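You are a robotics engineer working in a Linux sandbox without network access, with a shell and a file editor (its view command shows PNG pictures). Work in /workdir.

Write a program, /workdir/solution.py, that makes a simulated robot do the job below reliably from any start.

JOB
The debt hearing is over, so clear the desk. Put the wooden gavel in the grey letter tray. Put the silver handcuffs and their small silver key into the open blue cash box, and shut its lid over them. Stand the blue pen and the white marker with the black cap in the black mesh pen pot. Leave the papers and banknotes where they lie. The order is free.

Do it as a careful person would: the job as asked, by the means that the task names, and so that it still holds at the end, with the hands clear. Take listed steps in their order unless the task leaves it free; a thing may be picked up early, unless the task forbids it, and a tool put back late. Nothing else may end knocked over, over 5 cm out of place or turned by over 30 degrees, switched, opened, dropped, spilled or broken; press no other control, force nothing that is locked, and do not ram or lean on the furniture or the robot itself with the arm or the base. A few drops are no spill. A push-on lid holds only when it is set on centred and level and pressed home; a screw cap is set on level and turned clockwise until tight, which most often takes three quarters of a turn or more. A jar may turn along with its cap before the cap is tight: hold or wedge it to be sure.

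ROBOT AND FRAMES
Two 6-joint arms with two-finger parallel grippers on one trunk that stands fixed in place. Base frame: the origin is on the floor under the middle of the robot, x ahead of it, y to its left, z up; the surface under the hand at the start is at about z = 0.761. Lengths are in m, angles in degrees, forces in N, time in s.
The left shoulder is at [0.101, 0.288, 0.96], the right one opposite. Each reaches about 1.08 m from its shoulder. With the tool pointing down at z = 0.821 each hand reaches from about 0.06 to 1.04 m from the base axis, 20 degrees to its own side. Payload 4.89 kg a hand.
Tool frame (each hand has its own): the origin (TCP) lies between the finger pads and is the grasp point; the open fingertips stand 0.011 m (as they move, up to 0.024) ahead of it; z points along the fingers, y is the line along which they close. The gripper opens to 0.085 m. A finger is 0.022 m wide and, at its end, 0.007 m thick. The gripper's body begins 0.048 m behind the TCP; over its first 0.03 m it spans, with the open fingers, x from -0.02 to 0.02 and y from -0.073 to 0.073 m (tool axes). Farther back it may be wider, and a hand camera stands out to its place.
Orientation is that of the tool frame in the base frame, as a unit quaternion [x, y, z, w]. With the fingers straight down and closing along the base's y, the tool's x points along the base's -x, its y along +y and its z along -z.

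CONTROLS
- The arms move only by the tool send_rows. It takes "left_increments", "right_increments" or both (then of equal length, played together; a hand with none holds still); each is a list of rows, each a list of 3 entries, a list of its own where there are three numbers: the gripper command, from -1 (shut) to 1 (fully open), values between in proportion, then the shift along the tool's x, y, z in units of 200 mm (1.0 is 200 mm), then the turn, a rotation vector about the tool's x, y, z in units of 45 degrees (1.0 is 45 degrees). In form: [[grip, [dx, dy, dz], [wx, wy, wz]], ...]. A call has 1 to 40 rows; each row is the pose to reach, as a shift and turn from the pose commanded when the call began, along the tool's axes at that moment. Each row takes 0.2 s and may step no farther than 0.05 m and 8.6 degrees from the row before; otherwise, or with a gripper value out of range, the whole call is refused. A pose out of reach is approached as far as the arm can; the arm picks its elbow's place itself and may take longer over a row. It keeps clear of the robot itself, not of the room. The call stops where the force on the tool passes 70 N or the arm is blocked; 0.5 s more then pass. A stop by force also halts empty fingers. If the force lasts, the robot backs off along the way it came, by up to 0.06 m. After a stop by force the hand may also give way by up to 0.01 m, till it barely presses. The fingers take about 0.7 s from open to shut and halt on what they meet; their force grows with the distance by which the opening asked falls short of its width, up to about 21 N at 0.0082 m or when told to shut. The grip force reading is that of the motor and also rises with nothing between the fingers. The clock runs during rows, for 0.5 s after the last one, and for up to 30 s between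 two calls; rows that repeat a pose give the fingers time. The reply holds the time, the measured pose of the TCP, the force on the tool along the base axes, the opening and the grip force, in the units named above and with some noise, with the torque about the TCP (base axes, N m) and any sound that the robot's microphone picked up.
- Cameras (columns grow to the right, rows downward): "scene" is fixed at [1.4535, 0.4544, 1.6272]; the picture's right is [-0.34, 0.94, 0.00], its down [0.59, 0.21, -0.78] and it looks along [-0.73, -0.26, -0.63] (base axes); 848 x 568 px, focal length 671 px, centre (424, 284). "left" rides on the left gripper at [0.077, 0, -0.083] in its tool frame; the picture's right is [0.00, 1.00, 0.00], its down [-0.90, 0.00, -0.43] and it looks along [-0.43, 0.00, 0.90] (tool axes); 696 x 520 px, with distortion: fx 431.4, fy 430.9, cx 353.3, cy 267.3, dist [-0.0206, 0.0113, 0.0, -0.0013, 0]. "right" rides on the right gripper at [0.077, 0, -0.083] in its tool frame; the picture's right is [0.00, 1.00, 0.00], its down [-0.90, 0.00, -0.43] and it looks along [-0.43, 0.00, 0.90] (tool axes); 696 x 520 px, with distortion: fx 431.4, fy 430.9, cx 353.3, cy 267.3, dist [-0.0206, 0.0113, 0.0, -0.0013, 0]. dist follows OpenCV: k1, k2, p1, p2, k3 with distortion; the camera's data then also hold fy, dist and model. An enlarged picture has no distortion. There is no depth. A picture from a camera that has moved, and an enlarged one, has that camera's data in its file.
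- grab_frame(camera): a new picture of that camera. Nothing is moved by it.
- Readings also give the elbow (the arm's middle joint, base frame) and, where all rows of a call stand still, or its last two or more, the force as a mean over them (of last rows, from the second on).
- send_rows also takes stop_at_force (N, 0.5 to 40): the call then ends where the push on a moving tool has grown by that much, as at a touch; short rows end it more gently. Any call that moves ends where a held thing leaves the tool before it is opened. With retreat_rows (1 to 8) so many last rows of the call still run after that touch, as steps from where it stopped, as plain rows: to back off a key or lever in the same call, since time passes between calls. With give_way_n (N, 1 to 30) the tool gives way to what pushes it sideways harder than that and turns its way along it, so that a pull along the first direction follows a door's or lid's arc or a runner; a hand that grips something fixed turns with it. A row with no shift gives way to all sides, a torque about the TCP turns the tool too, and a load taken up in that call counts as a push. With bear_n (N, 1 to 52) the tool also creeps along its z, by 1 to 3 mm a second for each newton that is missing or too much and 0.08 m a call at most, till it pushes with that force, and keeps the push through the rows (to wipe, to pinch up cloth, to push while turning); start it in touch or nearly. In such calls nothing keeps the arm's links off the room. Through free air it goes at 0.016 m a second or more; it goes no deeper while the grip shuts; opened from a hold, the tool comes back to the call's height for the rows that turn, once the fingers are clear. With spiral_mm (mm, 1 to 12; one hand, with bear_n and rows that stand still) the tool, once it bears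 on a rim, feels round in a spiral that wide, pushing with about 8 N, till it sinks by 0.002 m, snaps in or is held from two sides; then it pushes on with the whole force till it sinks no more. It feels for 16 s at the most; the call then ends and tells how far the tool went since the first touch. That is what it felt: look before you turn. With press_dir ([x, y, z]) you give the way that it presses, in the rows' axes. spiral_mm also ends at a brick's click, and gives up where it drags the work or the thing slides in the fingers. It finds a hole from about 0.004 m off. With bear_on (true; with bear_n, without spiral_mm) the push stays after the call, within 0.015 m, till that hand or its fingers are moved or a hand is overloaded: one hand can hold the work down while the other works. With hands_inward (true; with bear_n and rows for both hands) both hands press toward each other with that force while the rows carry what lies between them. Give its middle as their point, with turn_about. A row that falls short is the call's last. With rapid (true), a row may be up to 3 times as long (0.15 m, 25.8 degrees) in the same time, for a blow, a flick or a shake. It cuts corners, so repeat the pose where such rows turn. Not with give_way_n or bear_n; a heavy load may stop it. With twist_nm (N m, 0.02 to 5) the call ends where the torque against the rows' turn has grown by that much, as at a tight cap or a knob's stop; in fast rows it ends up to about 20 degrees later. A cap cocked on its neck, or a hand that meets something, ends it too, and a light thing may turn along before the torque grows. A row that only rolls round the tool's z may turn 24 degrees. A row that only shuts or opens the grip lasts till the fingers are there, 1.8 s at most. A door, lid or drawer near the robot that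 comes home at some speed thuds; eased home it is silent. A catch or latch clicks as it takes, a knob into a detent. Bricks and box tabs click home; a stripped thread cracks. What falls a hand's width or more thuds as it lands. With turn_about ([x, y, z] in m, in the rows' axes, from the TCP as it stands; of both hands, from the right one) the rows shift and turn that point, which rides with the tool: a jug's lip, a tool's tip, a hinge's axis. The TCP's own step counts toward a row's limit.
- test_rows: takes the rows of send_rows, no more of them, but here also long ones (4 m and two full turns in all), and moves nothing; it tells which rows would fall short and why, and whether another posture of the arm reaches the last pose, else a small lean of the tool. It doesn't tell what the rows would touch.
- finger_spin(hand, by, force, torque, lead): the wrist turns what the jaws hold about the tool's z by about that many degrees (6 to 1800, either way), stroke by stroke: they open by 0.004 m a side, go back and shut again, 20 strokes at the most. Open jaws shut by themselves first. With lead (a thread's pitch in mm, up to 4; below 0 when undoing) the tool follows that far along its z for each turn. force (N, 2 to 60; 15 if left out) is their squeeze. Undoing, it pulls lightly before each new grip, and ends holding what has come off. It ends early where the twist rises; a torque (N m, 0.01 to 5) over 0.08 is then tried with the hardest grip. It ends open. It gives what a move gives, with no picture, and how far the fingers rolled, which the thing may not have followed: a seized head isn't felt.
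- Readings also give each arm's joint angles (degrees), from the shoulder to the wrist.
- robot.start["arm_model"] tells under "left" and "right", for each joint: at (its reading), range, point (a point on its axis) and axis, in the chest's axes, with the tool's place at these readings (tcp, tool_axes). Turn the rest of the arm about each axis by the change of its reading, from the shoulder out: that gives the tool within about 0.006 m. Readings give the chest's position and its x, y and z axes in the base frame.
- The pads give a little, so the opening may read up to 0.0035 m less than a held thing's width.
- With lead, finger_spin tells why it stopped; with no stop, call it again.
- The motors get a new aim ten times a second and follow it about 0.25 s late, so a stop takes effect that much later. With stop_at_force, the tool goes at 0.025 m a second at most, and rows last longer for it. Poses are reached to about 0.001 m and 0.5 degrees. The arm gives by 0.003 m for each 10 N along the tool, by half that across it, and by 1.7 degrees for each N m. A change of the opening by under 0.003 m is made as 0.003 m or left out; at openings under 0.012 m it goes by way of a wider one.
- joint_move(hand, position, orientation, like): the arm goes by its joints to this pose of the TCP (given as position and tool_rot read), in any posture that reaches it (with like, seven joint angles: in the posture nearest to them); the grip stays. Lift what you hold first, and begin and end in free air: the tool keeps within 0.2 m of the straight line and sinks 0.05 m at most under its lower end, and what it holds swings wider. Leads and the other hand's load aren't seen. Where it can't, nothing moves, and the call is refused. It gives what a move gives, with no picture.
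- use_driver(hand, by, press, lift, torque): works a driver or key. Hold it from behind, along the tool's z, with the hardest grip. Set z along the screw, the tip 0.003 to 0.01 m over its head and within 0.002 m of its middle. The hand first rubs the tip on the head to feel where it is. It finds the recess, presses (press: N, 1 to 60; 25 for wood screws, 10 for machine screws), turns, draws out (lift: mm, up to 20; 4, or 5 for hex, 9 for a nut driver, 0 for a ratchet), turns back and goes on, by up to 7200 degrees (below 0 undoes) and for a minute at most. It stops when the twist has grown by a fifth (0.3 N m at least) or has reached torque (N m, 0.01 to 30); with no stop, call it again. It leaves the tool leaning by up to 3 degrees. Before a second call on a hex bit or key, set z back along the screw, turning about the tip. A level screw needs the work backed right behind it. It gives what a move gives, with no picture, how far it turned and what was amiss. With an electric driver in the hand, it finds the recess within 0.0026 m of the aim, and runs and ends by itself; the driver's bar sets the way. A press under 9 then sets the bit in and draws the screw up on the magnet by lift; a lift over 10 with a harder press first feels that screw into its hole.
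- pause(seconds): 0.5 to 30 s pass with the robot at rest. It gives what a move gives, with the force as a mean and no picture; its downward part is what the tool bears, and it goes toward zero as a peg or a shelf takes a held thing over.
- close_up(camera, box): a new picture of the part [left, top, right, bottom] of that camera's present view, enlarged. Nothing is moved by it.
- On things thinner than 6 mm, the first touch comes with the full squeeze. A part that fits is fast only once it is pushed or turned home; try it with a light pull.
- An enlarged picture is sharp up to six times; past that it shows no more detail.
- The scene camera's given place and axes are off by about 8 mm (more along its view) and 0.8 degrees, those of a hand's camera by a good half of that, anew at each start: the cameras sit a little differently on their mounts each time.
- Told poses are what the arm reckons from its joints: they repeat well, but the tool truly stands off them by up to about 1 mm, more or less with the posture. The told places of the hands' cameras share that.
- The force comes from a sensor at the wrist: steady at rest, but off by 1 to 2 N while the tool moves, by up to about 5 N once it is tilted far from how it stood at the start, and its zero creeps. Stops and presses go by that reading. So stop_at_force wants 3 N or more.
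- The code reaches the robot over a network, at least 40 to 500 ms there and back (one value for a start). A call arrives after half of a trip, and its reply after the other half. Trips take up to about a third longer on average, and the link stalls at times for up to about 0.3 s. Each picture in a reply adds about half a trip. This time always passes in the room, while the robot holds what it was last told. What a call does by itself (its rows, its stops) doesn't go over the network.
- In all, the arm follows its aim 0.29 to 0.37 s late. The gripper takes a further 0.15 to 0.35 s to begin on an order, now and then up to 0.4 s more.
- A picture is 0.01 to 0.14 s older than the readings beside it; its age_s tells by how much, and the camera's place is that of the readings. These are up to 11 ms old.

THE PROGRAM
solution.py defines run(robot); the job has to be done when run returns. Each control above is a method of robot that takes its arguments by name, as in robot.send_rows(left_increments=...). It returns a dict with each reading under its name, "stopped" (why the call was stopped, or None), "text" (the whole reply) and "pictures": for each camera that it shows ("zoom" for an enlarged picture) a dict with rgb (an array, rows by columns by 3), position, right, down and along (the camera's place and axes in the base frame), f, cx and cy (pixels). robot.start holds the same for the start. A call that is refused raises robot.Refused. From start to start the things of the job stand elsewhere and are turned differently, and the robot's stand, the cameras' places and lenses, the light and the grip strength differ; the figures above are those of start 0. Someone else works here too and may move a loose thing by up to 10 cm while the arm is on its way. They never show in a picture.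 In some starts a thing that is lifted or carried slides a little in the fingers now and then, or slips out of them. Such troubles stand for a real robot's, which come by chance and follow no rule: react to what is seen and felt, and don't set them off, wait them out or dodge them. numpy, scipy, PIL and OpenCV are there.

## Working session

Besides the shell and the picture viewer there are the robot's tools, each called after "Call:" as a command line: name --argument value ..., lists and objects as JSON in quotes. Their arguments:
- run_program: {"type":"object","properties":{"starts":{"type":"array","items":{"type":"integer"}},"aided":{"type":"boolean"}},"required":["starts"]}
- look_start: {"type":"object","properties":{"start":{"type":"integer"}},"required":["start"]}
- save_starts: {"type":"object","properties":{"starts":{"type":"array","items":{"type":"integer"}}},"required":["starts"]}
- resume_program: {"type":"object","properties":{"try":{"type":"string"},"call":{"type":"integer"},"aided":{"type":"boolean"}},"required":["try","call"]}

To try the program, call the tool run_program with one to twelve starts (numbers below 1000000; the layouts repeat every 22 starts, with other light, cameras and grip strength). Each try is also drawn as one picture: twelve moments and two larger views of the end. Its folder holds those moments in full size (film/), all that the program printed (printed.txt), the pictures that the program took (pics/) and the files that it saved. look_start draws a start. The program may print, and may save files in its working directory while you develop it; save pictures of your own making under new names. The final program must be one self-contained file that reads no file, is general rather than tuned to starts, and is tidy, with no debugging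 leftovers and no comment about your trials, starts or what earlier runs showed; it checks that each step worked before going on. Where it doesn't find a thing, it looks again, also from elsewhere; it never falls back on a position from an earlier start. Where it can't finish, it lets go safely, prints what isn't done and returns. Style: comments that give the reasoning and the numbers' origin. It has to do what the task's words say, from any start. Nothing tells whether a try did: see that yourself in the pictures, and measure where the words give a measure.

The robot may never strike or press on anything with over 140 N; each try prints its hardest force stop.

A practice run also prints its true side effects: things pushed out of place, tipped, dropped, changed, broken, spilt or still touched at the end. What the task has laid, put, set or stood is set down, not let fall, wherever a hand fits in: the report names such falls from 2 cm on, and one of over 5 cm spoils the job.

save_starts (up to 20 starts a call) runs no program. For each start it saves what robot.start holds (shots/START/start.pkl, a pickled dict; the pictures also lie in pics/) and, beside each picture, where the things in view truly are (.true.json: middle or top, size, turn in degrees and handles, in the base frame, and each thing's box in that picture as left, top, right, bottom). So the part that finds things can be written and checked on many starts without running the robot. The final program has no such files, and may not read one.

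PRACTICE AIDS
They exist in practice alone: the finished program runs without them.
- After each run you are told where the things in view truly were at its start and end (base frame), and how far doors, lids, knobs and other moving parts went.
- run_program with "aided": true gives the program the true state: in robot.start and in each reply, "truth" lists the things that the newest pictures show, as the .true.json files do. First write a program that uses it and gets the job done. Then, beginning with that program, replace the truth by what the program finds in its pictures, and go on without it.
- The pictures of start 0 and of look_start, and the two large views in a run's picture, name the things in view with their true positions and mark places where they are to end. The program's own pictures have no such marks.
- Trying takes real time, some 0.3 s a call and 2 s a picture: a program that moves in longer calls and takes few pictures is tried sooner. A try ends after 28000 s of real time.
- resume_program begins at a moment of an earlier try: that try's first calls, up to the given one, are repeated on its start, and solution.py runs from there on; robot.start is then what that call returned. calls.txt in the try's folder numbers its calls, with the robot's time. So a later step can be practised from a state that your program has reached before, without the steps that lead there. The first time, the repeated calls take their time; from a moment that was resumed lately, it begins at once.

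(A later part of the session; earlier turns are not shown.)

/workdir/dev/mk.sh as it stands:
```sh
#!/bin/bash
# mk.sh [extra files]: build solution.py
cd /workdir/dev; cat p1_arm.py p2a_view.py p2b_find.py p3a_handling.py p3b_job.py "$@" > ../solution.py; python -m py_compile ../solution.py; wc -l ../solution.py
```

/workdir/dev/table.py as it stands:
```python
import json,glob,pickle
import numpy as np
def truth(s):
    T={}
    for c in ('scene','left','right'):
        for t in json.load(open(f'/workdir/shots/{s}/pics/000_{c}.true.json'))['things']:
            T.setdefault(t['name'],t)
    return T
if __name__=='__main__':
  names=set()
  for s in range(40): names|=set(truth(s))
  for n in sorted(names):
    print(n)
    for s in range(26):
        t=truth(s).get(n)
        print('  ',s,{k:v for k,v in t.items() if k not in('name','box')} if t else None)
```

```bash
cd /workdir/dev && cat p1_arm.py p2a_view.py
```

```text
import collections
import contextlib
import itertools

import cv2
import numpy as np
from scipy import ndimage, optimize
from scipy.spatial.distance import cdist
from scipy.spatial.transform import Rotation

X, Y, Z = np.eye(3)
SIDE = {"left": 1, "right": -1}
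OTHER = {"left": "right", "right": "left"}
DESK_LOW, DESK_HIGH = (0.17, -0.95), (1.2, 0.85)  # corners of the part of the desk within reach


class Setback(Exception):
    """A step did not work out; the message says what was seen or felt."""


# ---------------------------------------------------------------------------
# Poses: 4 x 4 matrices; lengths in m, angles in degrees
# ---------------------------------------------------------------------------

def unit(v):
    v = np.asarray(v, float)
    return v / np.maximum(np.linalg.norm(v, axis=-1, keepdims=True), 1e-12)


def frame(axes, origin):
    pose = np.eye(4)
    pose[:3, :3], pose[:3, 3] = axes, origin
    return pose


def shift(x=0.0, y=0.0, z=0.0):
    return frame(np.eye(3), (x, y, z))


def turn(axis, degrees):
    return frame(cv2.Rodrigues(unit(axis) * np.radians(degrees))[0], 0.0)


def inverse(pose):
    return frame(pose[:3, :3].T, -pose[:3, :3].T @ pose[:3, 3])


def carry(pose, points):
    """Points given in the frame `pose`, as seen from outside it."""
    return np.asarray(points, float) @ pose[:3, :3].T + pose[:3, 3]


def heading(v):
    return float(np.degrees(np.arctan2(v[1], v[0])))


def wrap(degrees, period=360.0):
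    return (degrees + period / 2) % period - period / 2


def apart(a, b):
    """Distance and angle between two poses."""
    cosine = (np.trace(a[:3, :3].T @ b[:3, :3]) - 1) / 2
    return np.linalg.norm(a[:3, 3] - b[:3, 3]), np.degrees(np.arccos(np.clip(cosine, -1, 1)))


def blend(a, b, share):
    step = Rotation.from_matrix(a[:3, :3].T @ b[:3, :3]).as_rotvec() * share
    return frame(a[:3, :3] @ cv2.Rodrigues(step)[0], a[:3, 3] + share * (b[:3, 3] - a[:3, 3]))


def lean_of(pose):
    """How far the fingers point away from straight down."""
    return np.degrees(np.arccos(np.clip(-pose[..., 2, 2], -1, 1)))


DOWN = turn(Y, 180)  # fingers down, closing along y, camera on the -x side


# ---------------------------------------------------------------------------
# Arm and hand model
# ---------------------------------------------------------------------------

# Link lengths and the sideways offset of the wrist, worked out from the joint
# axes in robot.start["arm_model"]. The two arms mirror each other.
SHOULDER = np.array([0.06, 0.42, 0.96])
UPPER_ARM, FOREARM, WRIST_OFFSET, WRIST_LINK, WRIST_TO_TCP = 0.425, 0.392, 0.134, 0.100, 0.242
FULL_OPENING = 0.085
# Camera on the hand, from the data sheet; its axes are picture right, down, along.
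CAMERA = shift(0.077, 0, -0.083) @ turn(Y, -25.5) @ turn(Z, 90)


def shoulder(hand):
    return SHOULDER * (1, SIDE[hand], 1)


def tip_reach(opening):
    """How far the fingertips stand ahead of the TCP. They swing on an arc whose
    0.057 m radius gives the data sheet's 0.011 m when open and 0.024 m when shut."""
    return np.sqrt(0.057 ** 2 - (opening / 2 - 0.0055) ** 2) - 0.0325


def posture(hand, poses):
    """Inverse kinematics for the elbow-up posture that the arms start in.

    Gives for each pose the angles (swing, shoulder, elbow, pitch of the wrist
    link, sideways bend, roll), whether they are comfortably within the joints'
    ranges, and balls (x, y, z, radius) that cover the arm.
    """
    poses = np.reshape(poses, (-1, 4, 4))
    side, base = SIDE[hand], shoulder(hand)
    tool_x, tool_z = poses[:, :3, 0], poses[:, :3, 2]
    wrist = poses[:, :3, 3] - WRIST_TO_TCP * tool_z - base
    spread = np.maximum(np.hypot(wrist[:, 0], wrist[:, 1]), WRIST_OFFSET)
    swing = np.arctan2(wrist[:, 1], wrist[:, 0]) + side * np.arcsin(WRIST_OFFSET / spread)
    out = np.stack([np.cos(swing), np.sin(swing), 0 * swing], 1)
    across = np.cross(Z, out)
    link = unit(np.cross(tool_z, across))
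    pitch = wrap(np.degrees(np.arctan2((link * out).sum(1), link[:, 2])) - 90) + 90
    bend = np.degrees(np.arcsin(np.clip((tool_z * across).sum(1), -1, 1)))
    roll = np.degrees(np.arctan2((np.cross(tool_x, link) * tool_z).sum(1), -(link * tool_x).sum(1)))
    knuckle = wrist - WRIST_LINK * link
    far, high = (knuckle * out).sum(1), knuckle[:, 2]
    cosine = (far ** 2 + high ** 2 - UPPER_ARM ** 2 - FOREARM ** 2) / (2 * UPPER_ARM * FOREARM)
    fold = np.arccos(np.clip(cosine, -1, 1))
    tip = np.arctan2(far, high) - np.arctan2(FOREARM * np.sin(fold), UPPER_ARM + FOREARM * np.cos(fold))
    angles = np.stack([*np.degrees([swing, tip, fold]), pitch, bend, roll], 1)

    # Besides the joints' ends, these bounds keep off the stretched elbow and the
    # straight wrist (both singular) and keep the hand from folding onto the forearm.
    first_wrist_joint = 90 + angles[:, 1] + angles[:, 2] - pitch
    good = ((angles[:, 2] > 14) & (angles[:, 2] < 156) & (angles[:, 1] > -50) & (spread > 0.2)
            & (np.abs(bend) < 62) & (np.abs(roll) < 171) & (np.abs(angles[:, 0]) < 100)
            & (first_wrist_joint > -30) & (first_wrist_joint < 188))

    elbow = UPPER_ARM * (np.sin(tip)[:, None] * out + np.cos(tip)[:, None] * Z)
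    inward = -side * WRIST_OFFSET * across
    links = [(inward, inward, 1, 0.08),  # the shoulder's housing, which swings out over the desk
             (inward + 0.2 * elbow, inward + elbow, 6, 0.07),
             (elbow, knuckle - inward, 8, 0.052),
             (knuckle - 1.2 * inward, knuckle, 4, 0.052),
             (knuckle - 0.025 * link, wrist, 3, 0.052),
             (wrist - 0.025 * tool_z, wrist + 0.09 * tool_z, 4, 0.05)]
    balls = [np.c_[base + a + share * (b - a), np.full(len(poses), radius)]
             for a, b, count, radius in links for share in np.linspace(0, 1, count)]
    return angles, good, np.stack(balls, 1)


def tool_axes(angles):
    swing, _, _, pitch, bend, roll = angles
    return (turn(Z, swing) @ turn(Y, pitch - 90) @ turn(X, bend) @ DOWN @ turn(Z, roll))[:3, :3]


def hand_balls(opening):
    """Balls in the tool frame that cover fingers, knuckles, body and camera."""
    half, tip = opening / 2, tip_reach(opening)
    balls = [(0, 0, -0.07, 0.026), (0, 0, -0.112, 0.042),
             (0.05, 0, -0.105, 0.022), (0.082, 0, -0.094, 0.03), (-0.048, 0, -0.105, 0.026)]
    for side in (-1, 1):
        balls += [(-0.006, side * (half + 0.0035), tip - 0.005, 0.007),
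                  (0.006, side * (half + 0.0035), tip - 0.005, 0.007),
                  (0, side * (half + 0.004), tip - 0.018, 0.012),
                  (0, side * (half + 0.006), tip - 0.033, 0.013),
                  (0, side * (half + 0.014), tip - 0.052, 0.019),
                  (0, side * (half / 2 + 0.032), -0.066, 0.022),
                  (0, side * 0.042, -0.092, 0.024)]
    return np.array(balls)


def glide(hand, start, end):
    """Poses from start to end. The wrist swings round the shoulder, which a straight line
    might pass too closely, and its angles are blended, so that the hand turns the way that
    its joints allow."""
    first, last = posture(hand, [start, end])[0]
    wrists = [(carry(pose, -WRIST_TO_TCP * Z) - shoulder(hand)) @ (1, 1j, 0) for pose in (start, end)]
    count = int(max(apart(start, end)[0] / 0.02, np.abs(last - first).max() / 5)) + 1
    path = []
    for share in np.arange(1, count) / count:
        mix = np.array([1 - share, share])
        wrist = mix @ np.abs(wrists) * np.exp(1j * mix @ np.angle(wrists))
        axes = tool_axes(mix @ [first, last])
        x, y, _ = shoulder(hand) + (wrist.real, wrist.imag, 0) + WRIST_TO_TCP * axes[:, 2]
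        path.append(frame(axes, (x, y, mix @ [start[2, 3], end[2, 3]])))
    return path + [end]


def moved_balls(poses, balls):
    """Balls given in a moving frame, at each of its poses."""
    centres = np.einsum("nij,kj->nki", poses[:, :3, :3], balls[:, :3]) + poses[:, None, :3, 3]
    return np.dstack([centres, np.tile(balls[:, 3], (len(poses), 1))])


def clutter(x):
    """A height that clears the desk's other things: clips, calculator and sound block (2 cm)
    in the middle, stamp and note checker (9 cm) along the far side."""
    return np.interp(x, (0.9, 1.0), (0.045, 0.11))


class Room:
    """What an arm keeps clear of: the desk top, named blocks on it, and the other arm,
    which the robot does not avoid by itself."""

    def __init__(self, desk):
        self.desk = desk
        self.blocks = {}  # name: [(pose of the middle, half sizes), ...]
        self.idle_arm = None

    def set_idle_arm(self, hand, pose):
        housing = [(*shoulder(hand), 0.1), (*(shoulder(hand) - 0.11 * Z), 0.09)]
        self.idle_arm = np.vstack([housing, posture(hand, pose)[2][0],
                                   moved_balls(pose[None], hand_balls(FULL_OPENING))[0]])

    def parking(self, hand):
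        """High up and swung out to the arm's own side, as far as the open lid lets its shoulder."""
        poses = [shift(*shoulder(hand)) @ turn(Z, way * SIDE[hand]) @ shift(0.39, 0, 0.34 - way / 700) @ DOWN
                 for way in range(3, 74, 10)]
        free = np.cumprod(self.gap(posture(hand, poses[1:])[2]) > 0.03).sum()
        return poses[free if "lid" in self.blocks else 0]

    def gap(self, balls, skip=()):
        """Smallest gap to the blocks for each set of balls (the last two axes of `balls`)."""
        gaps = np.ones(balls.shape[:-1])
        for name, blocks in self.blocks.items():
            for pose, half in blocks if name not in skip else ():
                over = np.abs(carry(inverse(pose), balls[..., :3])) - half
                gaps = np.minimum(gaps, np.linalg.norm(np.maximum(over, 0), axis=-1))
        return (gaps - balls[..., 3]).min(-1)

    def clearance(self, hand, poses, opening, load=None, skip=()):
        """Free room round arm, hand and load at each pose; -1 where out of reach.
        Fingers and load are meant to come down to the desk, so it counts for neither."""
        poses = np.reshape(poses, (-1, 4, 4))
        _, good, arm = posture(hand, poses)
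        arm[..., 3] += 0.01  # the arm's covers are only estimated
        local = hand_balls(opening)
        tool = moved_balls(poses, local if load is None else np.vstack([local, load]))
        bulky = np.hstack([arm, tool[:, np.flatnonzero(local[:, 3] > 0.015)]])
        every = np.hstack([arm, tool])
        to_idle = cdist(every[..., :3].reshape(-1, 3), self.idle_arm[:, :3]) - self.idle_arm[:, 3]
        gaps = np.minimum.reduce([self.gap(arm), self.gap(tool, skip),
                                  (bulky[..., 2] - bulky[..., 3]).min(1) - self.desk,
                                  (to_idle.min(1).reshape(len(poses), -1) - every[..., 3]).min(1) - 0.02])
        return np.where(good, gaps, -1.0)

    def headroom(self, poses, opening, load=None):
        """How far hand and load are above the small things that lie about on the desk."""
        balls = moved_balls(poses, np.vstack([hand_balls(opening), *([] if load is None else load)]))
        return (balls[..., 2] - balls[..., 3] - clutter(balls[..., 0])).min(1) - self.desk

    def is_clear(self, hand, path, margin, opening, load, skip):
        """At its ends a path is as tight as they are; it has to climb out of them steeply."""
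        gaps, headroom = self.clearance(hand, path, opening, load, skip), self.headroom(path, opening, load)
        ways = cdist(path[[0, -1], :2, 3], path[:, :2, 3])
        at_ends = gaps[[0, -1], None]
        least_gaps = (np.minimum(at_ends - 0.004, 0.6 * at_ends) + 0.2 * ways).min(0).clip(-0.05, margin)
        least_headroom = (headroom[[0, -1], None] - 0.02 + ways).min(0).clip(None, 0.01)
        return (gaps >= least_gaps)[1:].all() and (headroom >= least_headroom).all()

    def overflight(self, path, load, names):
        """Length of the way on which the load, if it slipped, could land on these blocks."""
        balls = moved_balls(path, load)
        balls[..., 2] = self.desk + 0.02
        gaps = self.gap(balls, set(self.blocks) - set(names))
        return np.linalg.norm(np.diff(path[:, :3, 3], axis=0), axis=1) @ np.clip(1.5 - gaps[1:] / 0.06, 0, 1)

    def routes(self, hand, start, end, opening, load=None, skip=(), spare=()):
        """Clear ways, best first, as legs up, across and down. The middle leg may bow to either
        side. Low ways are preferred, and with a load those that pass beside the blocks named
        in `spare`, so that a slip does little harm."""
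        lowest, found = min(start[2, 3], end[2, 3]), []
        aside = np.cross(Z, end[:3, 3] - start[:3, 3])
        for margin, bow in itertools.product((0.035, 0.018), (0, -0.2, 0.2, -0.4, 0.4)):
            for height in np.arange(lowest, max(lowest, self.desk + 0.56) + 0.01, 0.02):
                up, over = raised(hand, start, height), raised(hand, end, height)
                across = glide(hand, up, over)
                shares = np.arange(1, len(across) + 1) / len(across)
                legs = [glide(hand, start, up) if up is not start else [],
                        [shift(*(aside * bow * np.sin(np.pi * share))) @ pose for share, pose in zip(shares, across)],
                        glide(hand, over, end) if over is not end else []]
                path = np.array([start, *itertools.chain(*legs)])
                if self.is_clear(hand, path, margin, opening, load, skip):
                    cost = height + abs(bow) / 3 - 20 * margin
                    if load is not None:
                        cost += 2 * self.overflight(path, load, spare)
                    found.append((cost, [leg for leg in legs if leg]))
                    break
            if found and load is None:
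                break
        return [legs for _, legs in sorted(found, key=lambda option: option[0])]


def within_reach(hand, pose):
    """The pose drawn toward the shoulder as far as reach demands."""
    inward = unit((shoulder(hand) - pose[:3, 3]) * (1, 1, 0))
    options = [shift(*(inward * pull)) @ pose for pull in np.arange(0, 0.25, 0.01)]
    return options[int(np.argmax(posture(hand, options)[1]))]


def raised(hand, pose, height):
    return pose if height <= pose[2, 3] else within_reach(hand, shift(z=height - pose[2, 3]) @ pose)


# ---------------------------------------------------------------------------
# Driving the arms
# ---------------------------------------------------------------------------

class Arms:
    """Turns lists of poses into rows and keeps the latest readings."""

    ROW_TIME, MOST_ROWS = 0.2, 40
    FAST = 0.22  # m/s; a row may step 0.05 m, that is 0.25 m/s
    METRES_PER_DEGREE = 0.05 / 8.6  # the two row limits, to weigh turns against shifts

    def __init__(self, robot):
        self.robot = robot
        self.readings = robot.start
        self.asked = {hand: self.opening(hand) for hand in SIDE}
        self.clicks = 0

    def pose(self, hand):
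        axes = Rotation.from_quat(self.readings[hand + "_tool_rot"]).as_matrix()
        return frame(axes, self.readings[hand + "_position"])

    def opening(self, hand):
        return min(self.readings[hand + "_gripper_width"], FULL_OPENING)

    def rows(self, hand, poses):
        grip = float(np.clip(2 * self.asked[hand] / FULL_OPENING - 1, -1, 1))
        rows, before = [], np.zeros(3)
        for step in inverse(self.pose(hand)) @ np.array(poses):
            vector = Rotation.from_matrix(step[:3, :3]).as_rotvec(degrees=True)
            if np.linalg.norm(vector - before) > 180:  # past a half turn, keep counting the same way
                vector -= 360 * unit(vector)
            rows.append([grip, (step[:3, 3] / 0.2).tolist(), (vector / 45).tolist()])
            before = vector
        return {hand + "_increments": rows}

    def send(self, hand, poses, **options):
        """Play one pose a row. Gives the reason if the robot stopped on the way."""
        while len(poses):
            count = len(list(itertools.takewhile(lambda pose: apart(poses[0], pose)[1] < 150,
                                                 poses[:self.MOST_ROWS])))
            self.readings = self.robot.send_rows(**self.rows(hand, poses[:count]), **options)
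            self.clicks += "click" in str(self.readings.get("heard"))
            if self.readings["stopped"]:
                return self.readings["stopped"]
            poses = poses[count:]
        return None

    def paced(self, path, speed):
        """One pose a row along the path, easing in and out so that nothing held is flung."""
        steps = [max(way, angle * self.METRES_PER_DEGREE, 1e-6)
                 for way, angle in map(apart, path, path[1:])]
        marks = np.r_[0, np.cumsum(steps)]
        ease = 3 if speed > 0.06 else 1
        count = int(marks[-1] / (speed * self.ROW_TIME)) + ease
        pace = np.minimum(np.minimum(np.arange(count), np.arange(count)[::-1]) + 1, ease)
        places = np.interp(np.cumsum(pace) / pace.sum() * marks[-1], marks, np.arange(len(path)))
        indices = np.minimum(places.astype(int), len(path) - 2)
        return [blend(path[i], path[i + 1], place - i) for i, place in zip(indices, places)]

    def follow(self, hand, legs, speed=FAST, **options):
        """Move along the legs, slowing between them because the lagging arm cuts corners."""
        poses = [self.pose(hand)]
        for leg in legs:
            poses += self.paced([poses[-1], *leg], speed)
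        return self.send(hand, poses[1:], **options)

    def reaches(self, hand, path):
        """Ask the robot, which also knows its own body, whether it can follow the path."""
        picks = np.unique(np.linspace(0, len(path) - 1, 24).astype(int))
        reply = self.robot.test_rows(**self.rows(hand, [path[i] for i in picks]))
        return "fall short" not in reply["text"]

    def grip(self, hand, opening):
        self.asked[hand] = opening
        return self.send(hand, [self.pose(hand)] * 2)


# ---------------------------------------------------------------------------
# Pictures and the calibration of the hand cameras
# ---------------------------------------------------------------------------

class Grid:
    """A raster over the desk: columns run along x, rows along y."""

    def __init__(self, low, high, step):
        self.low, self.step = np.asarray(low[:2], float), step
        columns, rows = np.ceil((np.asarray(high[:2]) - self.low) / step).astype(int) + 1
        self.shape = (int(rows), int(columns))

    def place(self, column, row):
        return self.low + self.step * np.stack([column, row], -1)


class View:
    """A picture with what is needed to measure in it. `mounts` holds each camera's true pose
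    in its told one, and `opening` is the gap between the fingers that a hand's camera sees."""

    def __init__(self, camera, picture, mounts, opening=None):
        self.camera, self.mounts, self.rgb = camera, mounts, picture["rgb"]
        axes = np.column_stack([picture[axis] for axis in ("right", "down", "along")])
        self.told = frame(axes, picture["position"])
        self.focal = np.array([picture["f"], picture.get("fy", picture["f"])])
        self.centre = np.array([picture["cx"], picture["cy"]])
        self.lens = np.array([[self.focal[0], 0, self.centre[0]],
                              [0, self.focal[1], self.centre[1]], [0, 0, 1]])
        if "dist" in picture:
            maps = cv2.initUndistortRectifyMap(self.lens, np.asarray(picture["dist"], float), None,
                                               self.lens, self.rgb.shape[1::-1], cv2.CV_32FC1)
            self.rgb = cv2.remap(self.rgb, *maps, cv2.INTER_CUBIC, borderMode=cv2.BORDER_REPLICATE)
        self.clear = np.ones(self.rgb.shape[:2], np.uint8)
        if camera in SIDE:
            self.hide_fingers(opening)

    @property
    def pose(self):
        return self.told @ self.mounts[self.camera]

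    def hide_fingers(self, opening):
        """Set `clear` to 0 where the picture shows the hand itself."""
        half, tip = opening / 2, tip_reach(opening)
        # Cross-sections of a finger from tip to knuckle: half width, inner y, outer y, z.
        cuts = [(0.011, half, half + 0.008, tip), (0.011, half, half + 0.013, tip - 0.018),
                (0.011, half, half + 0.015, tip - 0.04), (0.015, half, half + 0.02, tip - 0.043),
                (0.015, half - 0.002, half + 0.035, tip - 0.05),
                (0.015, half / 2, half / 2 + 0.052, -0.06)]
        into_camera = inverse(CAMERA @ self.mounts[self.camera])
        for side, pair in itertools.product((-1, 1), zip(cuts, cuts[1:])):
            corners = [(x, side * y, z) for wide, inner, outer, z in pair
                       for x in (-wide, wide) for y in (inner, outer)]
            local = carry(into_camera, corners)
            pixels = local[:, :2] / local[:, 2:] * self.focal + self.centre
            cv2.fillConvexPoly(self.clear, cv2.convexHull(pixels.astype(np.int32)), 0)
        # Until the mount is calibrated the fingers may be 5 mm, some 20 pixels, elsewhere.
        rim = 41 if np.array_equal(self.mounts[self.camera], np.eye(4)) else 11
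        self.clear = cv2.erode(self.clear, np.ones((rim, rim), np.uint8))

    def project(self, points):
        local = carry(inverse(self.pose), points)
        return local[..., :2] / np.maximum(local[..., 2:], 1e-3) * self.focal + self.centre

    def sample(self, image, points):
        """The image's values where the points appear; 0 outside the picture."""
        pixels = self.project(points)
        return ndimage.map_coordinates(image, [pixels[..., 1], pixels[..., 0]], order=1)

    def pixel_size(self, point):
        return np.linalg.norm(point - self.pose[:3, 3]) / self.focal[0]

    def flatten(self, grid, height):
        """The picture laid onto the level plane at this height, as if seen from straight
        above, and for each cell the side of a picture pixel there (inf where unseen)."""
        plane = np.array([[grid.step, 0, grid.low[0]], [0, grid.step, grid.low[1]],
                          [0, 0, height], [0, 0, 1]])
        warp = self.lens @ (inverse(self.pose) @ plane)[:3]
        drop = self.pose[2, 3] - height
        shrink = grid.step * self.focal[0] / max(drop, 0.05)
        source = self.rgb.astype(np.float32)
        if shrink > 1.3:  # else the wood's grain would alias into false edges
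            source = cv2.GaussianBlur(source, (0, 0), 0.35 * shrink)
        size, mode = grid.shape[::-1], cv2.INTER_LINEAR | cv2.WARP_INVERSE_MAP
        rgb = cv2.warpPerspective(source, warp, size, flags=mode, borderMode=cv2.BORDER_REPLICATE)
        seen = cv2.warpPerspective(self.clear, warp, size, flags=mode)
        rows, columns = np.ogrid[:grid.shape[0], :grid.shape[1]]
        depth = (warp[2, 0] * columns + warp[2, 1] * rows + warp[2, 2]).astype(np.float32)
        seen = (cv2.erode(seen, np.ones((3, 3), np.uint8)) > 0) & (depth > 0.03) & (depth < 2 * drop)
        return rgb, np.where(seen, depth / np.float32(self.focal[0]), np.float32(np.inf))


def blur(image, sigma):
    return cv2.GaussianBlur(image, (0, 0), sigma)


def tie_points(views, desk):
    """Patches of the desk's grain and print that two views have in common: the views'
    numbers, where each puts the patch, and a 2 x 2 weight (along the grain a patch
    is placed far less surely than across it)."""
    grid = Grid(DESK_LOW, DESK_HIGH, 0.00125)
    half, reach = 18, 20  # cells; 25 mm covers the cameras' told errors and the desk's height
    textures, usable = [], []
    for view in views:
        rgb, size = view.flatten(grid, desk)
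        light = np.log(rgb.mean(2) + 20)
        textures.append(np.clip(blur(light, 0.8) - blur(light, 3), -0.06, 0.06))
        seen = ((size < 0.002) & (blur(rgb.mean(2), 5) > 15)).astype(np.uint8)
        usable.append(cv2.erode(seen, np.ones((2 * half + 9,) * 2, np.uint8)))
    ties, edge = [], half + reach
    for first, second in itertools.combinations(range(len(views)), 2):
        both = (usable[first] & usable[second])[edge:-edge:32, edge:-edge:32]
        for row, column in np.argwhere(both) * 32 + edge:
            patch = textures[first][row - half:row + half + 1, column - half:column + half + 1]
            area = textures[second][row - edge:row + edge + 1, column - edge:column + edge + 1]
            match = cv2.matchTemplate(area, patch, cv2.TM_CCOEFF_NORMED)
            _, best, _, (u, v) = cv2.minMaxLoc(match[1:-1, 1:-1])
            top = match[v:v + 3, u:u + 3]
            twist = (top[0, 2] + top[2, 0] - top[0, 0] - top[2, 2]) / 4
            sharpness = np.array([[2 * best - top[1, 0] - top[1, 2], twist],
                                  [twist, 2 * best - top[0, 1] - top[2, 1]]])
            if best < 0.6 or np.linalg.eigvalsh(sharpness)[0] < 0.003:
                continue
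            slope = np.array([top[1, 2] - top[1, 0], top[2, 1] - top[0, 1]]) / 2
            offset = np.array([u, v]) + 1 - reach + np.linalg.solve(sharpness, slope)
            place = grid.place(column, row)
            ties.append((first, second, place, place + offset * grid.step,
                         np.linalg.cholesky(sharpness).T))
    return ties


def calibrate(views, mounts, desk):
    """Find how each camera really sits on its hand, and the desk's height, by making all
    views agree on where the desk's patches lie. Sets `mounts` and gives the height."""
    ties = tie_points(views, desk)
    if len(ties) < 60:
        raise Setback("too little of the desk was seen to calibrate the cameras")
    first, second, here, there, weights = map(np.array, zip(*ties))
    told = np.array([view.told for view in views])
    hand_of = np.array([list(SIDE).index(view.camera) for view in views])
    rays = [np.array([carry(inverse(views[i].pose), [*place, desk]) for i, place in zip(which, places)])
            for which, places in ((first, here), (second, there))]

    def unpack(values):
        # The unknowns are in units of their told spread: 4 mm, 0.5 degrees, 2 cm.
        return ([frame(cv2.Rodrigues(np.radians(0.5 * part[3:]))[0], 0.004 * part[:3])
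                 for part in (values[:6], values[6:12])], desk + 0.02 * values[12])

    def misfits(values):
        corrections, height = unpack(values)
        poses = told @ np.array(corrections)[hand_of]
        spots = []
        for which, ray in zip((first, second), rays):
            way, eye = np.einsum("nij,nj->ni", poses[which, :3, :3], ray), poses[which, :3, 3]
            spots.append((eye + way * (height - eye[:, 2:]) / way[:, 2:])[:, :2])
        return np.einsum("nij,nj->ni", weights, spots[0] - spots[1]) * 1000

    # Patches on things that stand above the desk do not fit; they are weighed out step by step.
    values, trust = np.zeros(13), np.ones((len(ties), 1))
    for scale in (4, 2, 1, 0.5, 0.25, 0.15, 0.1, 0.1):
        trust = 1 / (1 + (misfits(values) ** 2).sum(1, keepdims=True) / scale ** 2) / scale
        values = optimize.least_squares(lambda v: np.r_[(misfits(v) * trust).ravel(), v], values).x
    corrections, height = unpack(values)
    mounts.update(zip(SIDE, corrections))
    return height
```

```bash
cd /workdir/dev && ./mk.sh x_spy.py && (nohup python t_dry.py .09 1 > dry1.txt 2>&1 &)
```

```text
1752 ../solution.py
```

Call:
run_program --starts '[47,220,224,230,234,237,238,239,240,241]' --aided true

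```text
start 47: the program ran to its end; ended at 898 s after 489 calls; force stops 0; side effects: none; picture: runs/018_start47/film.png
truly, at the start (base frame, m): gavel middle [0.973, -0.026, 0.794], turned -107.0 degrees; tray top [0.517, -0.478, 0.774], turned -173.0 degrees; handcuffs middle [0.854, 0.042, 0.775], turned -84.0 degrees; cash box middle [0.429, 0.237, 0.796], turned -48.0 degrees; handcuff key middle [0.341, -0.079, 0.772], turned 83.0 degrees; cash box lid middle [0.525, 0.325, 0.904], turned to 105.0 degrees (shut 0.0, open 105.0); pen middle [0.847, -0.357, 0.775], turned -145.0 degrees; pen pot middle [0.343, -0.179, 0.819], turned 119.0 degrees; marker pen middle [0.808, -0.282, 0.779], turned -172.0 degrees
truly, at the end (base frame, m): gavel middle [0.512, -0.485, 0.798], turned 69.0 degrees; tray top [0.517, -0.478, 0.774], turned -173.0 degrees; cash box middle [0.429, 0.237, 0.796], turned -48.0 degrees; cash box lid middle [0.427, 0.236, 0.846], turned to -0.0 degrees (shut 0.0, open 105.0); pen middle [0.34, -0.186, 0.841], turned -109.0 degrees; pen pot middle [0.341, -0.184, 0.819], turned 119.0 degrees; marker pen middle [0.336, -0.199, 0.84], turned -110.0 degrees
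truly, parts that move: cash box lid turns from 0 (shut) to 105 (open) degrees: 105 at the start, -0 to 105 on the way, -0 at the end; left cuff bow turns from 0 (shut) to 110 (open) degrees: 0 at the start, 0 to 0 on the way, -0 at the end; left release lever slides from 0 (shut) to 3 (open) mm: -0 at the start, -0 to -0 on the way, -0 at the end; chain link turns from 0 (shut) to 100 (open) degrees: 1.8 at the start, 1.8 to 1.9 on the way, 1.9 at the end; chain link turns from 0 (shut) to 100 (open) degrees: -2 at the start, -2 to -2 on the way, -2 at the end; chain link turns from 0 (shut) to 100 (open) degrees: 2.7 at the start, 2.7 to 2.7 on the way, 2.7 at the end; right cuff turns from 0 (shut) to 180 (open) degrees: -1 at the start, -1 to 34.4 on the way, 34 at the end; right cuff bow turns from 0 (shut) to 110 (open) degrees: 0 at the start, 0 to 0 on the way, 0 at the end
undone [] t 897.9 calls 489

start 220: the program ran to its end; ended at 455 s after 239 calls; force stops 0; side effects: none; picture: runs/018_start220/film.png
truly, at the start (base frame, m): gavel middle [1.002, 0.091, 0.788], turned -110.0 degrees; tray top [0.517, -0.279, 0.768], turned -65.0 degrees; handcuffs middle [0.886, 0.166, 0.769], turned -87.0 degrees; cash box middle [0.452, 0.425, 0.79], turned 22.0 degrees; handcuff key middle [0.383, 0.26, 0.766], turned 111.0 degrees; cash box lid middle [0.404, 0.545, 0.898], turned to 105.0 degrees (shut 0.0, open 105.0); pen middle [0.803, -0.243, 0.769], turned -2.0 degrees; pen pot middle [0.647, -0.028, 0.813], turned -139.0 degrees; marker pen middle [0.803, -0.182, 0.773], turned 13.0 degrees
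truly, at the end (base frame, m): gavel middle [0.514, -0.278, 0.792], turned 178.0 degrees; tray top [0.517, -0.279, 0.768], turned -65.0 degrees; cash box middle [0.452, 0.425, 0.79], turned 22.0 degrees; cash box lid middle [0.453, 0.423, 0.84], turned to -0.0 degrees (shut 0.0, open 105.0); pen middle [0.638, -0.028, 0.827], turned 151.0 degrees; pen pot middle [0.646, -0.026, 0.813], turned -140.0 degrees; marker pen middle [0.636, -0.012, 0.834], turned 132.0 degrees
truly, parts that move: cash box lid turns from 0 (shut) to 105 (open) degrees: 105 at the start, -0 to 105 on the way, -0 at the end; chain link turns from 0 (shut) to 100 (open) degrees: 2.7 at the start, 2.7 to 2.7 on the way, 2.7 at the end; chain link turns from 0 (shut) to 100 (open) degrees: -2 at the start, -2 to -2 on the way, -2 at the end; chain swivel turns from 0 (shut) to 180 (open) degrees: -5.5 at the start, -41.3 to 60.5 on the way, 60.5 at the end; chain link turns from 0 (shut) to 100 (open) degrees: 1.8 at the start, 1.8 to 1.9 on the way, 1.9 at the end; left release lever slides from 0 (shut) to 3 (open) mm: -0 at the start, -0 to -0 on the way, -0 at the end; right cuff turns from 0 (shut) to 180 (open) degrees: -1 at the start, -1 to 278 on the way, 194.7 at the end; chain swivel turns from 0 (shut) to 180 (open) degrees: -5.5 at the start, -5.5 to -5.5 on the way, -5.5 at the end
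undone [] t 455.4 calls 239

start 224: the program ran to its end; ended at 1043 s after 497 calls; force stops 0; side effects: none; picture: runs/018_start224/film.png
truly, at the start (base frame, m): gavel middle [0.934, -0.02, 0.779], turned -116.0 degrees; tray top [0.361, -0.342, 0.759], turned -25.0 degrees; handcuffs middle [0.827, 0.066, 0.759], turned -93.0 degrees; cash box middle [0.497, 0.507, 0.781], turned -80.0 degrees; handcuff key middle [0.503, 0.083, 0.757], turned -157.0 degrees; cash box lid middle [0.625, 0.53, 0.889], turned to 105.0 degrees (shut 0.0, open 105.0); pen middle [0.695, -0.228, 0.76], turned -4.0 degrees; pen pot middle [0.476, -0.07, 0.804], turned -31.0 degrees; marker pen middle [0.636, -0.343, 0.764], turned -94.0 degrees; highlighter middle [0.773, 0.317, 0.763], turned -18.0 degrees; ruler middle [0.705, 0.631, 0.756], turned -92.0 degrees; calculator middle [0.829, 0.424, 0.765], turned -101.0 degrees
truly, at the end (base frame, m): gavel middle [0.363, -0.343, 0.783], turned -144.0 degrees; tray top [0.361, -0.342, 0.759], turned -25.0 degrees; cash box middle [0.497, 0.507, 0.781], turned -80.0 degrees; cash box lid middle [0.495, 0.507, 0.831], turned to -0.0 degrees (shut 0.0, open 105.0); pen middle [0.47, -0.059, 0.819], turned 60.0 degrees; pen pot middle [0.476, -0.07, 0.804], turned -31.0 degrees; marker pen middle [0.482, -0.081, 0.823], turned 102.0 degrees
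truly, parts that move: cash box lid turns from 0 (shut) to 105 (open) degrees: 105 at the start, -0 to 105 on the way, -0 at the end; left cuff bow turns from 0 (shut) to 110 (open) degrees: 0 at the start, 0 to 0 on the way, 0 at the end; chain link turns from 0 (shut) to 100 (open) degrees: 2.7 at the start, -22.2 to 2.7 on the way, -22.2 at the end; left release lever slides from 0 (shut) to 3 (open) mm: -0 at the start, -0 to -0 on the way, -0 at the end; chain swivel turns from 0 (shut) to 180 (open) degrees: -5.5 at the start, -5.6 to -5.5 on the way, -5.6 at the end; chain link turns from 0 (shut) to 100 (open) degrees: 1.8 at the start, 1.8 to 1.9 on the way, 1.9 at the end; right cuff bow turns from 0 (shut) to 110 (open) degrees: 0 at the start, 0 to 0 on the way, -0 at the end; right cuff turns from 0 (shut) to 180 (open) degrees: -1 at the start, -1 to 46 on the way, 45.7 at the end
undone [] t 1042.8 calls 497

start 230: the program ran to its end; ended at 578 s after 269 calls; force stops 0; side effects: none; picture: runs/018_start230/film.png
truly, at the start (base frame, m): gavel middle [0.931, -0.057, 0.783], turned -117.0 degrees; tray top [0.426, -0.524, 0.763], turned 105.0 degrees; handcuffs middle [0.826, 0.031, 0.763], turned -94.0 degrees; cash box middle [0.513, 0.44, 0.785], turned -121.0 degrees; handcuff key middle [0.35, -0.096, 0.761], turned -152.0 degrees; cash box lid middle [0.625, 0.374, 0.893], turned to 105.0 degrees (shut 0.0, open 105.0); pen middle [0.723, -0.366, 0.764], turned -32.0 degrees; pen pot middle [0.431, 0.001, 0.808], turned 38.0 degrees; marker pen middle [0.725, -0.274, 0.768], turned -168.0 degrees
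truly, at the end (base frame, m): gavel middle [0.43, -0.521, 0.787], turned 45.0 degrees; tray top [0.426, -0.524, 0.763], turned 105.0 degrees; cash box middle [0.513, 0.44, 0.785], turned -121.0 degrees; cash box lid middle [0.511, 0.441, 0.835], turned to -0.0 degrees (shut 0.0, open 105.0); pen middle [0.423, 0.01, 0.822], turned 73.0 degrees; pen pot middle [0.431, 0.0, 0.808], turned 38.0 degrees; marker pen middle [0.44, -0.009, 0.827], turned 109.0 degrees
truly, parts that move: cash box lid turns from 0 (shut) to 105 (open) degrees: 105 at the start, -0 to 105 on the way, -0 at the end; left release lever slides from 0 (shut) to 3 (open) mm: -0 at the start, -0 to -0 on the way, -0 at the end; chain swivel turns from 0 (shut) to 100 (open) degrees: 2.2 at the start, -30 to 2.2 on the way, -1.3 at the end; chain link turns from 0 (shut) to 100 (open) degrees: 1.8 at the start, 1.8 to 1.8 on the way, 1.8 at the end; chain link turns from 0 (shut) to 100 (open) degrees: -2 at the start, -2 to -2 on the way, -2 at the end; right cuff turns from 0 (shut) to 180 (open) degrees: -1 at the start, -1 to 0.2 on the way, -0.3 at the end; right cuff bow turns from 0 (shut) to 110 (open) degrees: 0 at the start, 0 to 0 on the way, -0 at the end; right release lever slides from 0 (shut) to 3 (open) mm: -0 at the start, -0 to -0 on the way, -0 at the end
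key: stopped in row 5 (left hand): the held thing left the tool
undone [] t 578.0 calls 269

start 234: the program ran to its end; ended at 828 s after 347 calls; force stops 0; side effects: none; picture: runs/018_start234/film.png
truly, at the start (base frame, m): gavel middle [0.941, -0.082, 0.78], turned -117.0 degrees; tray top [0.402, -0.386, 0.76], turned 62.0 degrees; handcuffs middle [0.836, 0.005, 0.76], turned -94.0 degrees; cash box middle [0.45, 0.419, 0.782], turned 27.0 degrees; handcuff key middle [0.255, 0.086, 0.757], turned 36.0 degrees; cash box lid middle [0.391, 0.535, 0.89], turned to 105.0 degrees (shut 0.0, open 105.0); pen middle [0.716, -0.417, 0.761], turned 5.0 degrees; pen pot middle [0.444, -0.101, 0.805], turned 66.0 degrees; marker pen middle [0.691, -0.3, 0.765], turned 144.0 degrees
truly, at the end (base frame, m): gavel middle [0.404, -0.385, 0.783], turned 0.0 degrees; tray top [0.402, -0.386, 0.76], turned 62.0 degrees; cash box middle [0.45, 0.419, 0.782], turned 27.0 degrees; cash box lid middle [0.451, 0.417, 0.832], turned to -0.0 degrees (shut 0.0, open 105.0); pen middle [0.448, -0.09, 0.82], turned 138.0 degrees; pen pot middle [0.444, -0.101, 0.805], turned 66.0 degrees; marker pen middle [0.443, -0.114, 0.824], turned -88.0 degrees
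truly, parts that move: cash box lid turns from 0 (shut) to 105 (open) degrees: 105 at the start, -0 to 105 on the way, -0 at the end; left release lever slides from 0 (shut) to 3 (open) mm: -0 at the start, -0 to -0 on the way, -0 at the end; chain swivel turns from 0 (shut) to 100 (open) degrees: 2.2 at the start, 2.2 to 22.6 on the way, 22.6 at the end; chain link turns from 0 (shut) to 100 (open) degrees: 1.8 at the start, 1.8 to 1.8 on the way, 1.8 at the end; chain link turns from 0 (shut) to 100 (open) degrees: -2 at the start, -2 to -2 on the way, -2 at the end; right cuff turns from 0 (shut) to 180 (open) degrees: -1 at the start, -1 to 275 on the way, 194.7 at the end; chain link turns from 0 (shut) to 100 (open) degrees: 2.7 at the start, 2.7 to 2.7 on the way, 2.7 at the end; right cuff bow turns from 0 (shut) to 110 (open) degrees: 0 at the start, 0 to 0 on the way, -0 at the end
undone [] t 827.5 calls 347

start 237: the program ran to its end; ended at 520 s after 280 calls; force stops 0; side effects: none; picture: runs/018_start237/film.png
truly, at the start (base frame, m): gavel middle [0.93, -0.062, 0.789], turned -116.0 degrees; tray top [0.428, -0.479, 0.769], turned 12.0 degrees; handcuffs middle [0.824, 0.024, 0.77], turned -93.0 degrees; cash box middle [0.486, 0.437, 0.792], turned -151.0 degrees; handcuff key middle [0.261, 0.118, 0.767], turned -143.0 degrees; cash box lid middle [0.549, 0.324, 0.899], turned to 105.0 degrees (shut 0.0, open 105.0); pen middle [0.833, -0.4, 0.77], turned -4.0 degrees; pen pot middle [0.448, -0.035, 0.814], turned 147.0 degrees; marker pen middle [0.717, -0.29, 0.774], turned -176.0 degrees
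truly, at the end (base frame, m): gavel middle [0.393, -0.496, 0.793], turned 83.0 degrees; tray top [0.428, -0.479, 0.769], turned 12.0 degrees; cash box middle [0.486, 0.438, 0.792], turned -151.0 degrees; cash box lid middle [0.485, 0.44, 0.842], turned to -0.0 degrees (shut 0.0, open 105.0); pen middle [0.448, -0.042, 0.837], turned 103.0 degrees; pen pot middle [0.448, -0.039, 0.814], turned 148.0 degrees; marker pen middle [0.452, -0.054, 0.836], turned -77.0 degrees
truly, parts that move: cash box lid turns from 0 (shut) to 105 (open) degrees: 105 at the start, -0 to 105 on the way, -0 at the end; left release lever slides from 0 (shut) to 3 (open) mm: -0 at the start, -0 to -0 on the way, -0 at the end; chain swivel turns from 0 (shut) to 100 (open) degrees: 2.2 at the start, -29.9 to 2.2 on the way, -29.9 at the end; chain link turns from 0 (shut) to 100 (open) degrees: 1.8 at the start, 1.8 to 1.9 on the way, 1.9 at the end; chain link turns from 0 (shut) to 100 (open) degrees: -2 at the start, -2 to -2 on the way, -2 at the end; right cuff turns from 0 (shut) to 180 (open) degrees: -1 at the start, -1 to 100.3 on the way, 20.2 at the end; right cuff bow turns from 0 (shut) to 110 (open) degrees: 0 at the start, 0 to 0 on the way, 0 at the end; chain link turns from 0 (shut) to 100 (open) degrees: 2.7 at the start, 2.7 to 2.7 on the way, 2.7 at the end
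gavel: things are no longer where they were seen
marker: things are no longer where they were seen
undone [] t 520.1 calls 280

start 238: the program ran to its end; ended at 788 s after 416 calls; force stops 0; side effects: none; picture: runs/018_start238/film.png
truly, at the start (base frame, m): gavel middle [0.931, -0.126, 0.779], turned -115.0 degrees; tray top [0.413, -0.572, 0.758], turned 31.0 degrees; handcuffs middle [0.823, -0.042, 0.759], turned -92.0 degrees; cash box middle [0.418, 0.227, 0.781], turned -167.0 degrees; handcuff key middle [0.487, -0.242, 0.756], turned -167.0 degrees; cash box lid middle [0.447, 0.101, 0.889], turned to 105.0 degrees (shut 0.0, open 105.0); pen middle [0.755, -0.385, 0.759], turned -175.0 degrees; pen pot middle [0.454, -0.127, 0.803], turned -143.0 degrees; marker pen middle [0.86, -0.324, 0.764], turned 164.0 degrees; letter tray middle [0.413, -0.572, 0.787], turned 31.0 degrees
truly, at the end (base frame, m): gavel middle [0.413, -0.572, 0.782], turned 93.0 degrees; tray top [0.413, -0.572, 0.759], turned 31.0 degrees; cash box middle [0.418, 0.227, 0.781], turned -167.0 degrees; cash box lid middle [0.417, 0.23, 0.831], turned to -0.0 degrees (shut 0.0, open 105.0); pen middle [0.454, -0.136, 0.826], turned -79.0 degrees; pen pot middle [0.455, -0.132, 0.803], turned -143.0 degrees; marker pen middle [0.459, -0.148, 0.824], turned -96.0 degrees
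truly, parts that move: cash box lid turns from 0 (shut) to 105 (open) degrees: 105 at the start, -0 to 105 on the way, -0 at the end; chain link turns from 0 (shut) to 100 (open) degrees: -2 at the start, -2 to -2 on the way, -2 at the end; chain link turns from 0 (shut) to 100 (open) degrees: 1.8 at the start, 1.8 to 1.9 on the way, 1.9 at the end; chain link turns from 0 (shut) to 100 (open) degrees: 2.7 at the start, 2.7 to 2.7 on the way, 2.7 at the end; chain swivel turns from 0 (shut) to 100 (open) degrees: 2.2 at the start, 2.2 to 2.2 on the way, 2.2 at the end; chain swivel turns from 0 (shut) to 180 (open) degrees: -5.5 at the start, -5.5 to -5.5 on the way, -5.5 at the end; right cuff turns from 0 (shut) to 180 (open) degrees: -1 at the start, -1 to 15 on the way, 14.6 at the end; right release lever slides from 0 (shut) to 3 (open) mm: -0 at the start, -0 to -0 on the way, -0 at the end
marker: there is no clear way for the arm
marker: there is no clear way for the arm
marker: there is no clear way for the arm
pen: things are no longer where they were seen
undone [] t 787.5 calls 416

start 239: the program ran to its end; ended at 513 s after 239 calls; force stops 0; side effects: none; picture: runs/018_start239/film.png
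truly, at the start (base frame, m): gavel middle [0.944, 0.059, 0.794], turned -112.0 degrees; tray top [0.434, -0.283, 0.773], turned -64.0 degrees; handcuffs middle [0.831, 0.138, 0.774], turned -89.0 degrees; cash box middle [0.491, 0.268, 0.796], turned -51.0 degrees; handcuff key middle [0.245, 0.056, 0.771], turned 148.0 degrees; cash box lid middle [0.592, 0.35, 0.904], turned to 105.0 degrees (shut 0.0, open 105.0); pen middle [0.8, -0.3, 0.774], turned 7.0 degrees; pen pot middle [0.332, 0.037, 0.818], turned -8.0 degrees; marker pen middle [0.736, -0.248, 0.779], turned 9.0 degrees; letter tray middle [0.434, -0.283, 0.802], turned -64.0 degrees
truly, at the end (base frame, m): gavel middle [0.438, -0.282, 0.797], turned -2.0 degrees; tray top [0.434, -0.283, 0.774], turned -64.0 degrees; cash box middle [0.491, 0.268, 0.796], turned -51.0 degrees; cash box lid middle [0.489, 0.267, 0.846], turned to -0.0 degrees (shut 0.0, open 105.0); pen middle [0.314, 0.03, 0.84], turned -161.0 degrees; pen pot middle [0.333, 0.037, 0.818], turned -8.0 degrees; marker pen middle [0.343, 0.04, 0.835], turned -31.0 degrees
truly, parts that move: cash box lid turns from 0 (shut) to 105 (open) degrees: 105 at the start, -0 to 105 on the way, -0 at the end; chain swivel turns from 0 (shut) to 180 (open) degrees: -5.5 at the start, -5.5 to -5.5 on the way, -5.5 at the end; left release lever slides from 0 (shut) to 3 (open) mm: -0 at the start, -0 to -0 on the way, -0 at the end; chain link turns from 0 (shut) to 100 (open) degrees: 2.7 at the start, 2.6 to 2.8 on the way, 2.6 at the end; chain link turns from 0 (shut) to 100 (open) degrees: -2 at the start, -2 to -2 on the way, -2 at the end; chain link turns from 0 (shut) to 100 (open) degrees: 1.8 at the start, 1.8 to 2.4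 on the way, 2.4 at the end; left cuff bow turns from 0 (shut) to 110 (open) degrees: 0 at the start, 0 to 0 on the way, -0 at the end; chain swivel turns from 0 (shut) to 100 (open) degrees: 2.2 at the start, 2.2 to 2.2 on the way, 2.2 at the end
undone [] t 512.9 calls 239

start 240: the program ran to its end; ended at 494 s after 265 calls; force stops 0; side effects: none; picture: runs/018_start240/film.png
truly, at the start (base frame, m): gavel middle [0.955, 0.026, 0.776], turned -109.0 degrees; tray top [0.467, -0.289, 0.756], turned -90.0 degrees; handcuffs middle [0.839, 0.099, 0.757], turned -86.0 degrees; cash box middle [0.344, 0.337, 0.779], turned -172.0 degrees; handcuff key middle [0.544, 0.077, 0.754], turned -120.0 degrees; cash box lid middle [0.362, 0.208, 0.886], turned to 105.0 degrees (shut 0.0, open 105.0); pen middle [0.798, -0.345, 0.757], turned 6.0 degrees; pen pot middle [0.428, 0.042, 0.801], turned 35.0 degrees; marker pen middle [0.77, -0.219, 0.761], turned 27.0 degrees
truly, at the end (base frame, m): gavel middle [0.47, -0.29, 0.78], turned -27.0 degrees; tray top [0.467, -0.289, 0.756], turned -90.0 degrees; cash box middle [0.362, 0.345, 0.779], turned -176.0 degrees; cash box lid middle [0.362, 0.347, 0.829], turned to -0.0 degrees (shut 0.0, open 105.0); pen pot middle [0.434, 0.042, 0.801], turned 36.0 degrees; marker pen middle [0.453, 0.042, 0.823], turned 10.0 degrees
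truly, parts that move: cash box lid turns from 0 (shut) to 105 (open) degrees: 105 at the start, -0 to 105 on the way, -0 at the end; chain swivel turns from 0 (shut) to 180 (open) degrees: -5.5 at the start, -108.7 to -5.5 on the way, -108.7 at the end; chain link turns from 0 (shut) to 100 (open) degrees: 2.7 at the start, 2.7 to 2.7 on the way, 2.7 at the end; left cuff bow turns from 0 (shut) to 110 (open) degrees: 0 at the start, 0 to 0 on the way, 0 at the end; chain link turns from 0 (shut) to 100 (open) degrees: -2 at the start, -2 to -2 on the way, -2 at the end; left release lever slides from 0 (shut) to 3 (open) mm: -0 at the start, -0 to -0 on the way, -0 at the end; chain swivel turns from 0 (shut) to 100 (open) degrees: 2.2 at the start, 2.2 to 10.4 on the way, 10.4 at the end; chain link turns from 0 (shut) to 100 (open) degrees: 1.8 at the start, 1.8 to 1.9 on the way, 1.9 at the end
undone [] t 494.2 calls 265

start 241: the program ran to its end; ended at 572 s after 288 calls; force stops 0; side effects: none; picture: runs/018_start241/film.png
truly, at the start (base frame, m): gavel middle [0.974, 0.0, 0.791], turned -111.0 degrees; tray top [0.487, -0.392, 0.771], turned -103.0 degrees; handcuffs middle [0.861, 0.077, 0.772], turned -88.0 degrees; cash box middle [0.423, 0.505, 0.794], turned -158.0 degrees; handcuff key middle [0.515, 0.061, 0.769], turned 124.0 degrees; cash box lid middle [0.471, 0.384, 0.901], turned to 105.0 degrees (shut 0.0, open 105.0); pen middle [0.872, -0.269, 0.772], turned -100.0 degrees; pen pot middle [0.412, -0.13, 0.816], turned -95.0 degrees; marker pen middle [0.749, -0.246, 0.776], turned -48.0 degrees
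truly, at the end (base frame, m): gavel middle [0.487, -0.395, 0.795], turned 154.0 degrees; tray top [0.487, -0.392, 0.771], turned -103.0 degrees; cash box middle [0.423, 0.505, 0.794], turned -158.0 degrees; cash box lid middle [0.422, 0.507, 0.844], turned to -0.0 degrees (shut 0.0, open 105.0); pen middle [0.411, -0.119, 0.83], turned 38.0 degrees; pen pot middle [0.412, -0.13, 0.816], turned -95.0 degrees; marker pen middle [0.423, -0.136, 0.833], turned 94.0 degrees
truly, parts that move: cash box lid turns from 0 (shut) to 105 (open) degrees: 105 at the start, -0 to 105 on the way, -0 at the end; chain swivel turns from 0 (shut) to 180 (open) degrees: -5.5 at the start, -29.5 to -5.5 on the way, -29.5 at the end; chain link turns from 0 (shut) to 100 (open) degrees: 2.7 at the start, 2.7 to 2.7 on the way, 2.7 at the end; left cuff bow turns from 0 (shut) to 110 (open) degrees: 0 at the start, 0 to 0 on the way, 0 at the end; left release lever slides from 0 (shut) to 3 (open) mm: -0 at the start, -0 to -0 on the way, -0 at the end; right cuff turns from 0 (shut) to 180 (open) degrees: -1 at the start, -1 to 110.9 on the way, 12.7 at the end; right cuff bow turns from 0 (shut) to 110 (open) degrees: 0 at the start, 0 to 0 on the way, -0 at the end; chain swivel turns from 0 (shut) to 100 (open) degrees: 2.2 at the start, -32.6 to 2.2 on the way, -32.6 at the end
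pen: stopped in row 1 (right hand): the held thing left the tool
undone [] t 572.0 calls 288
```

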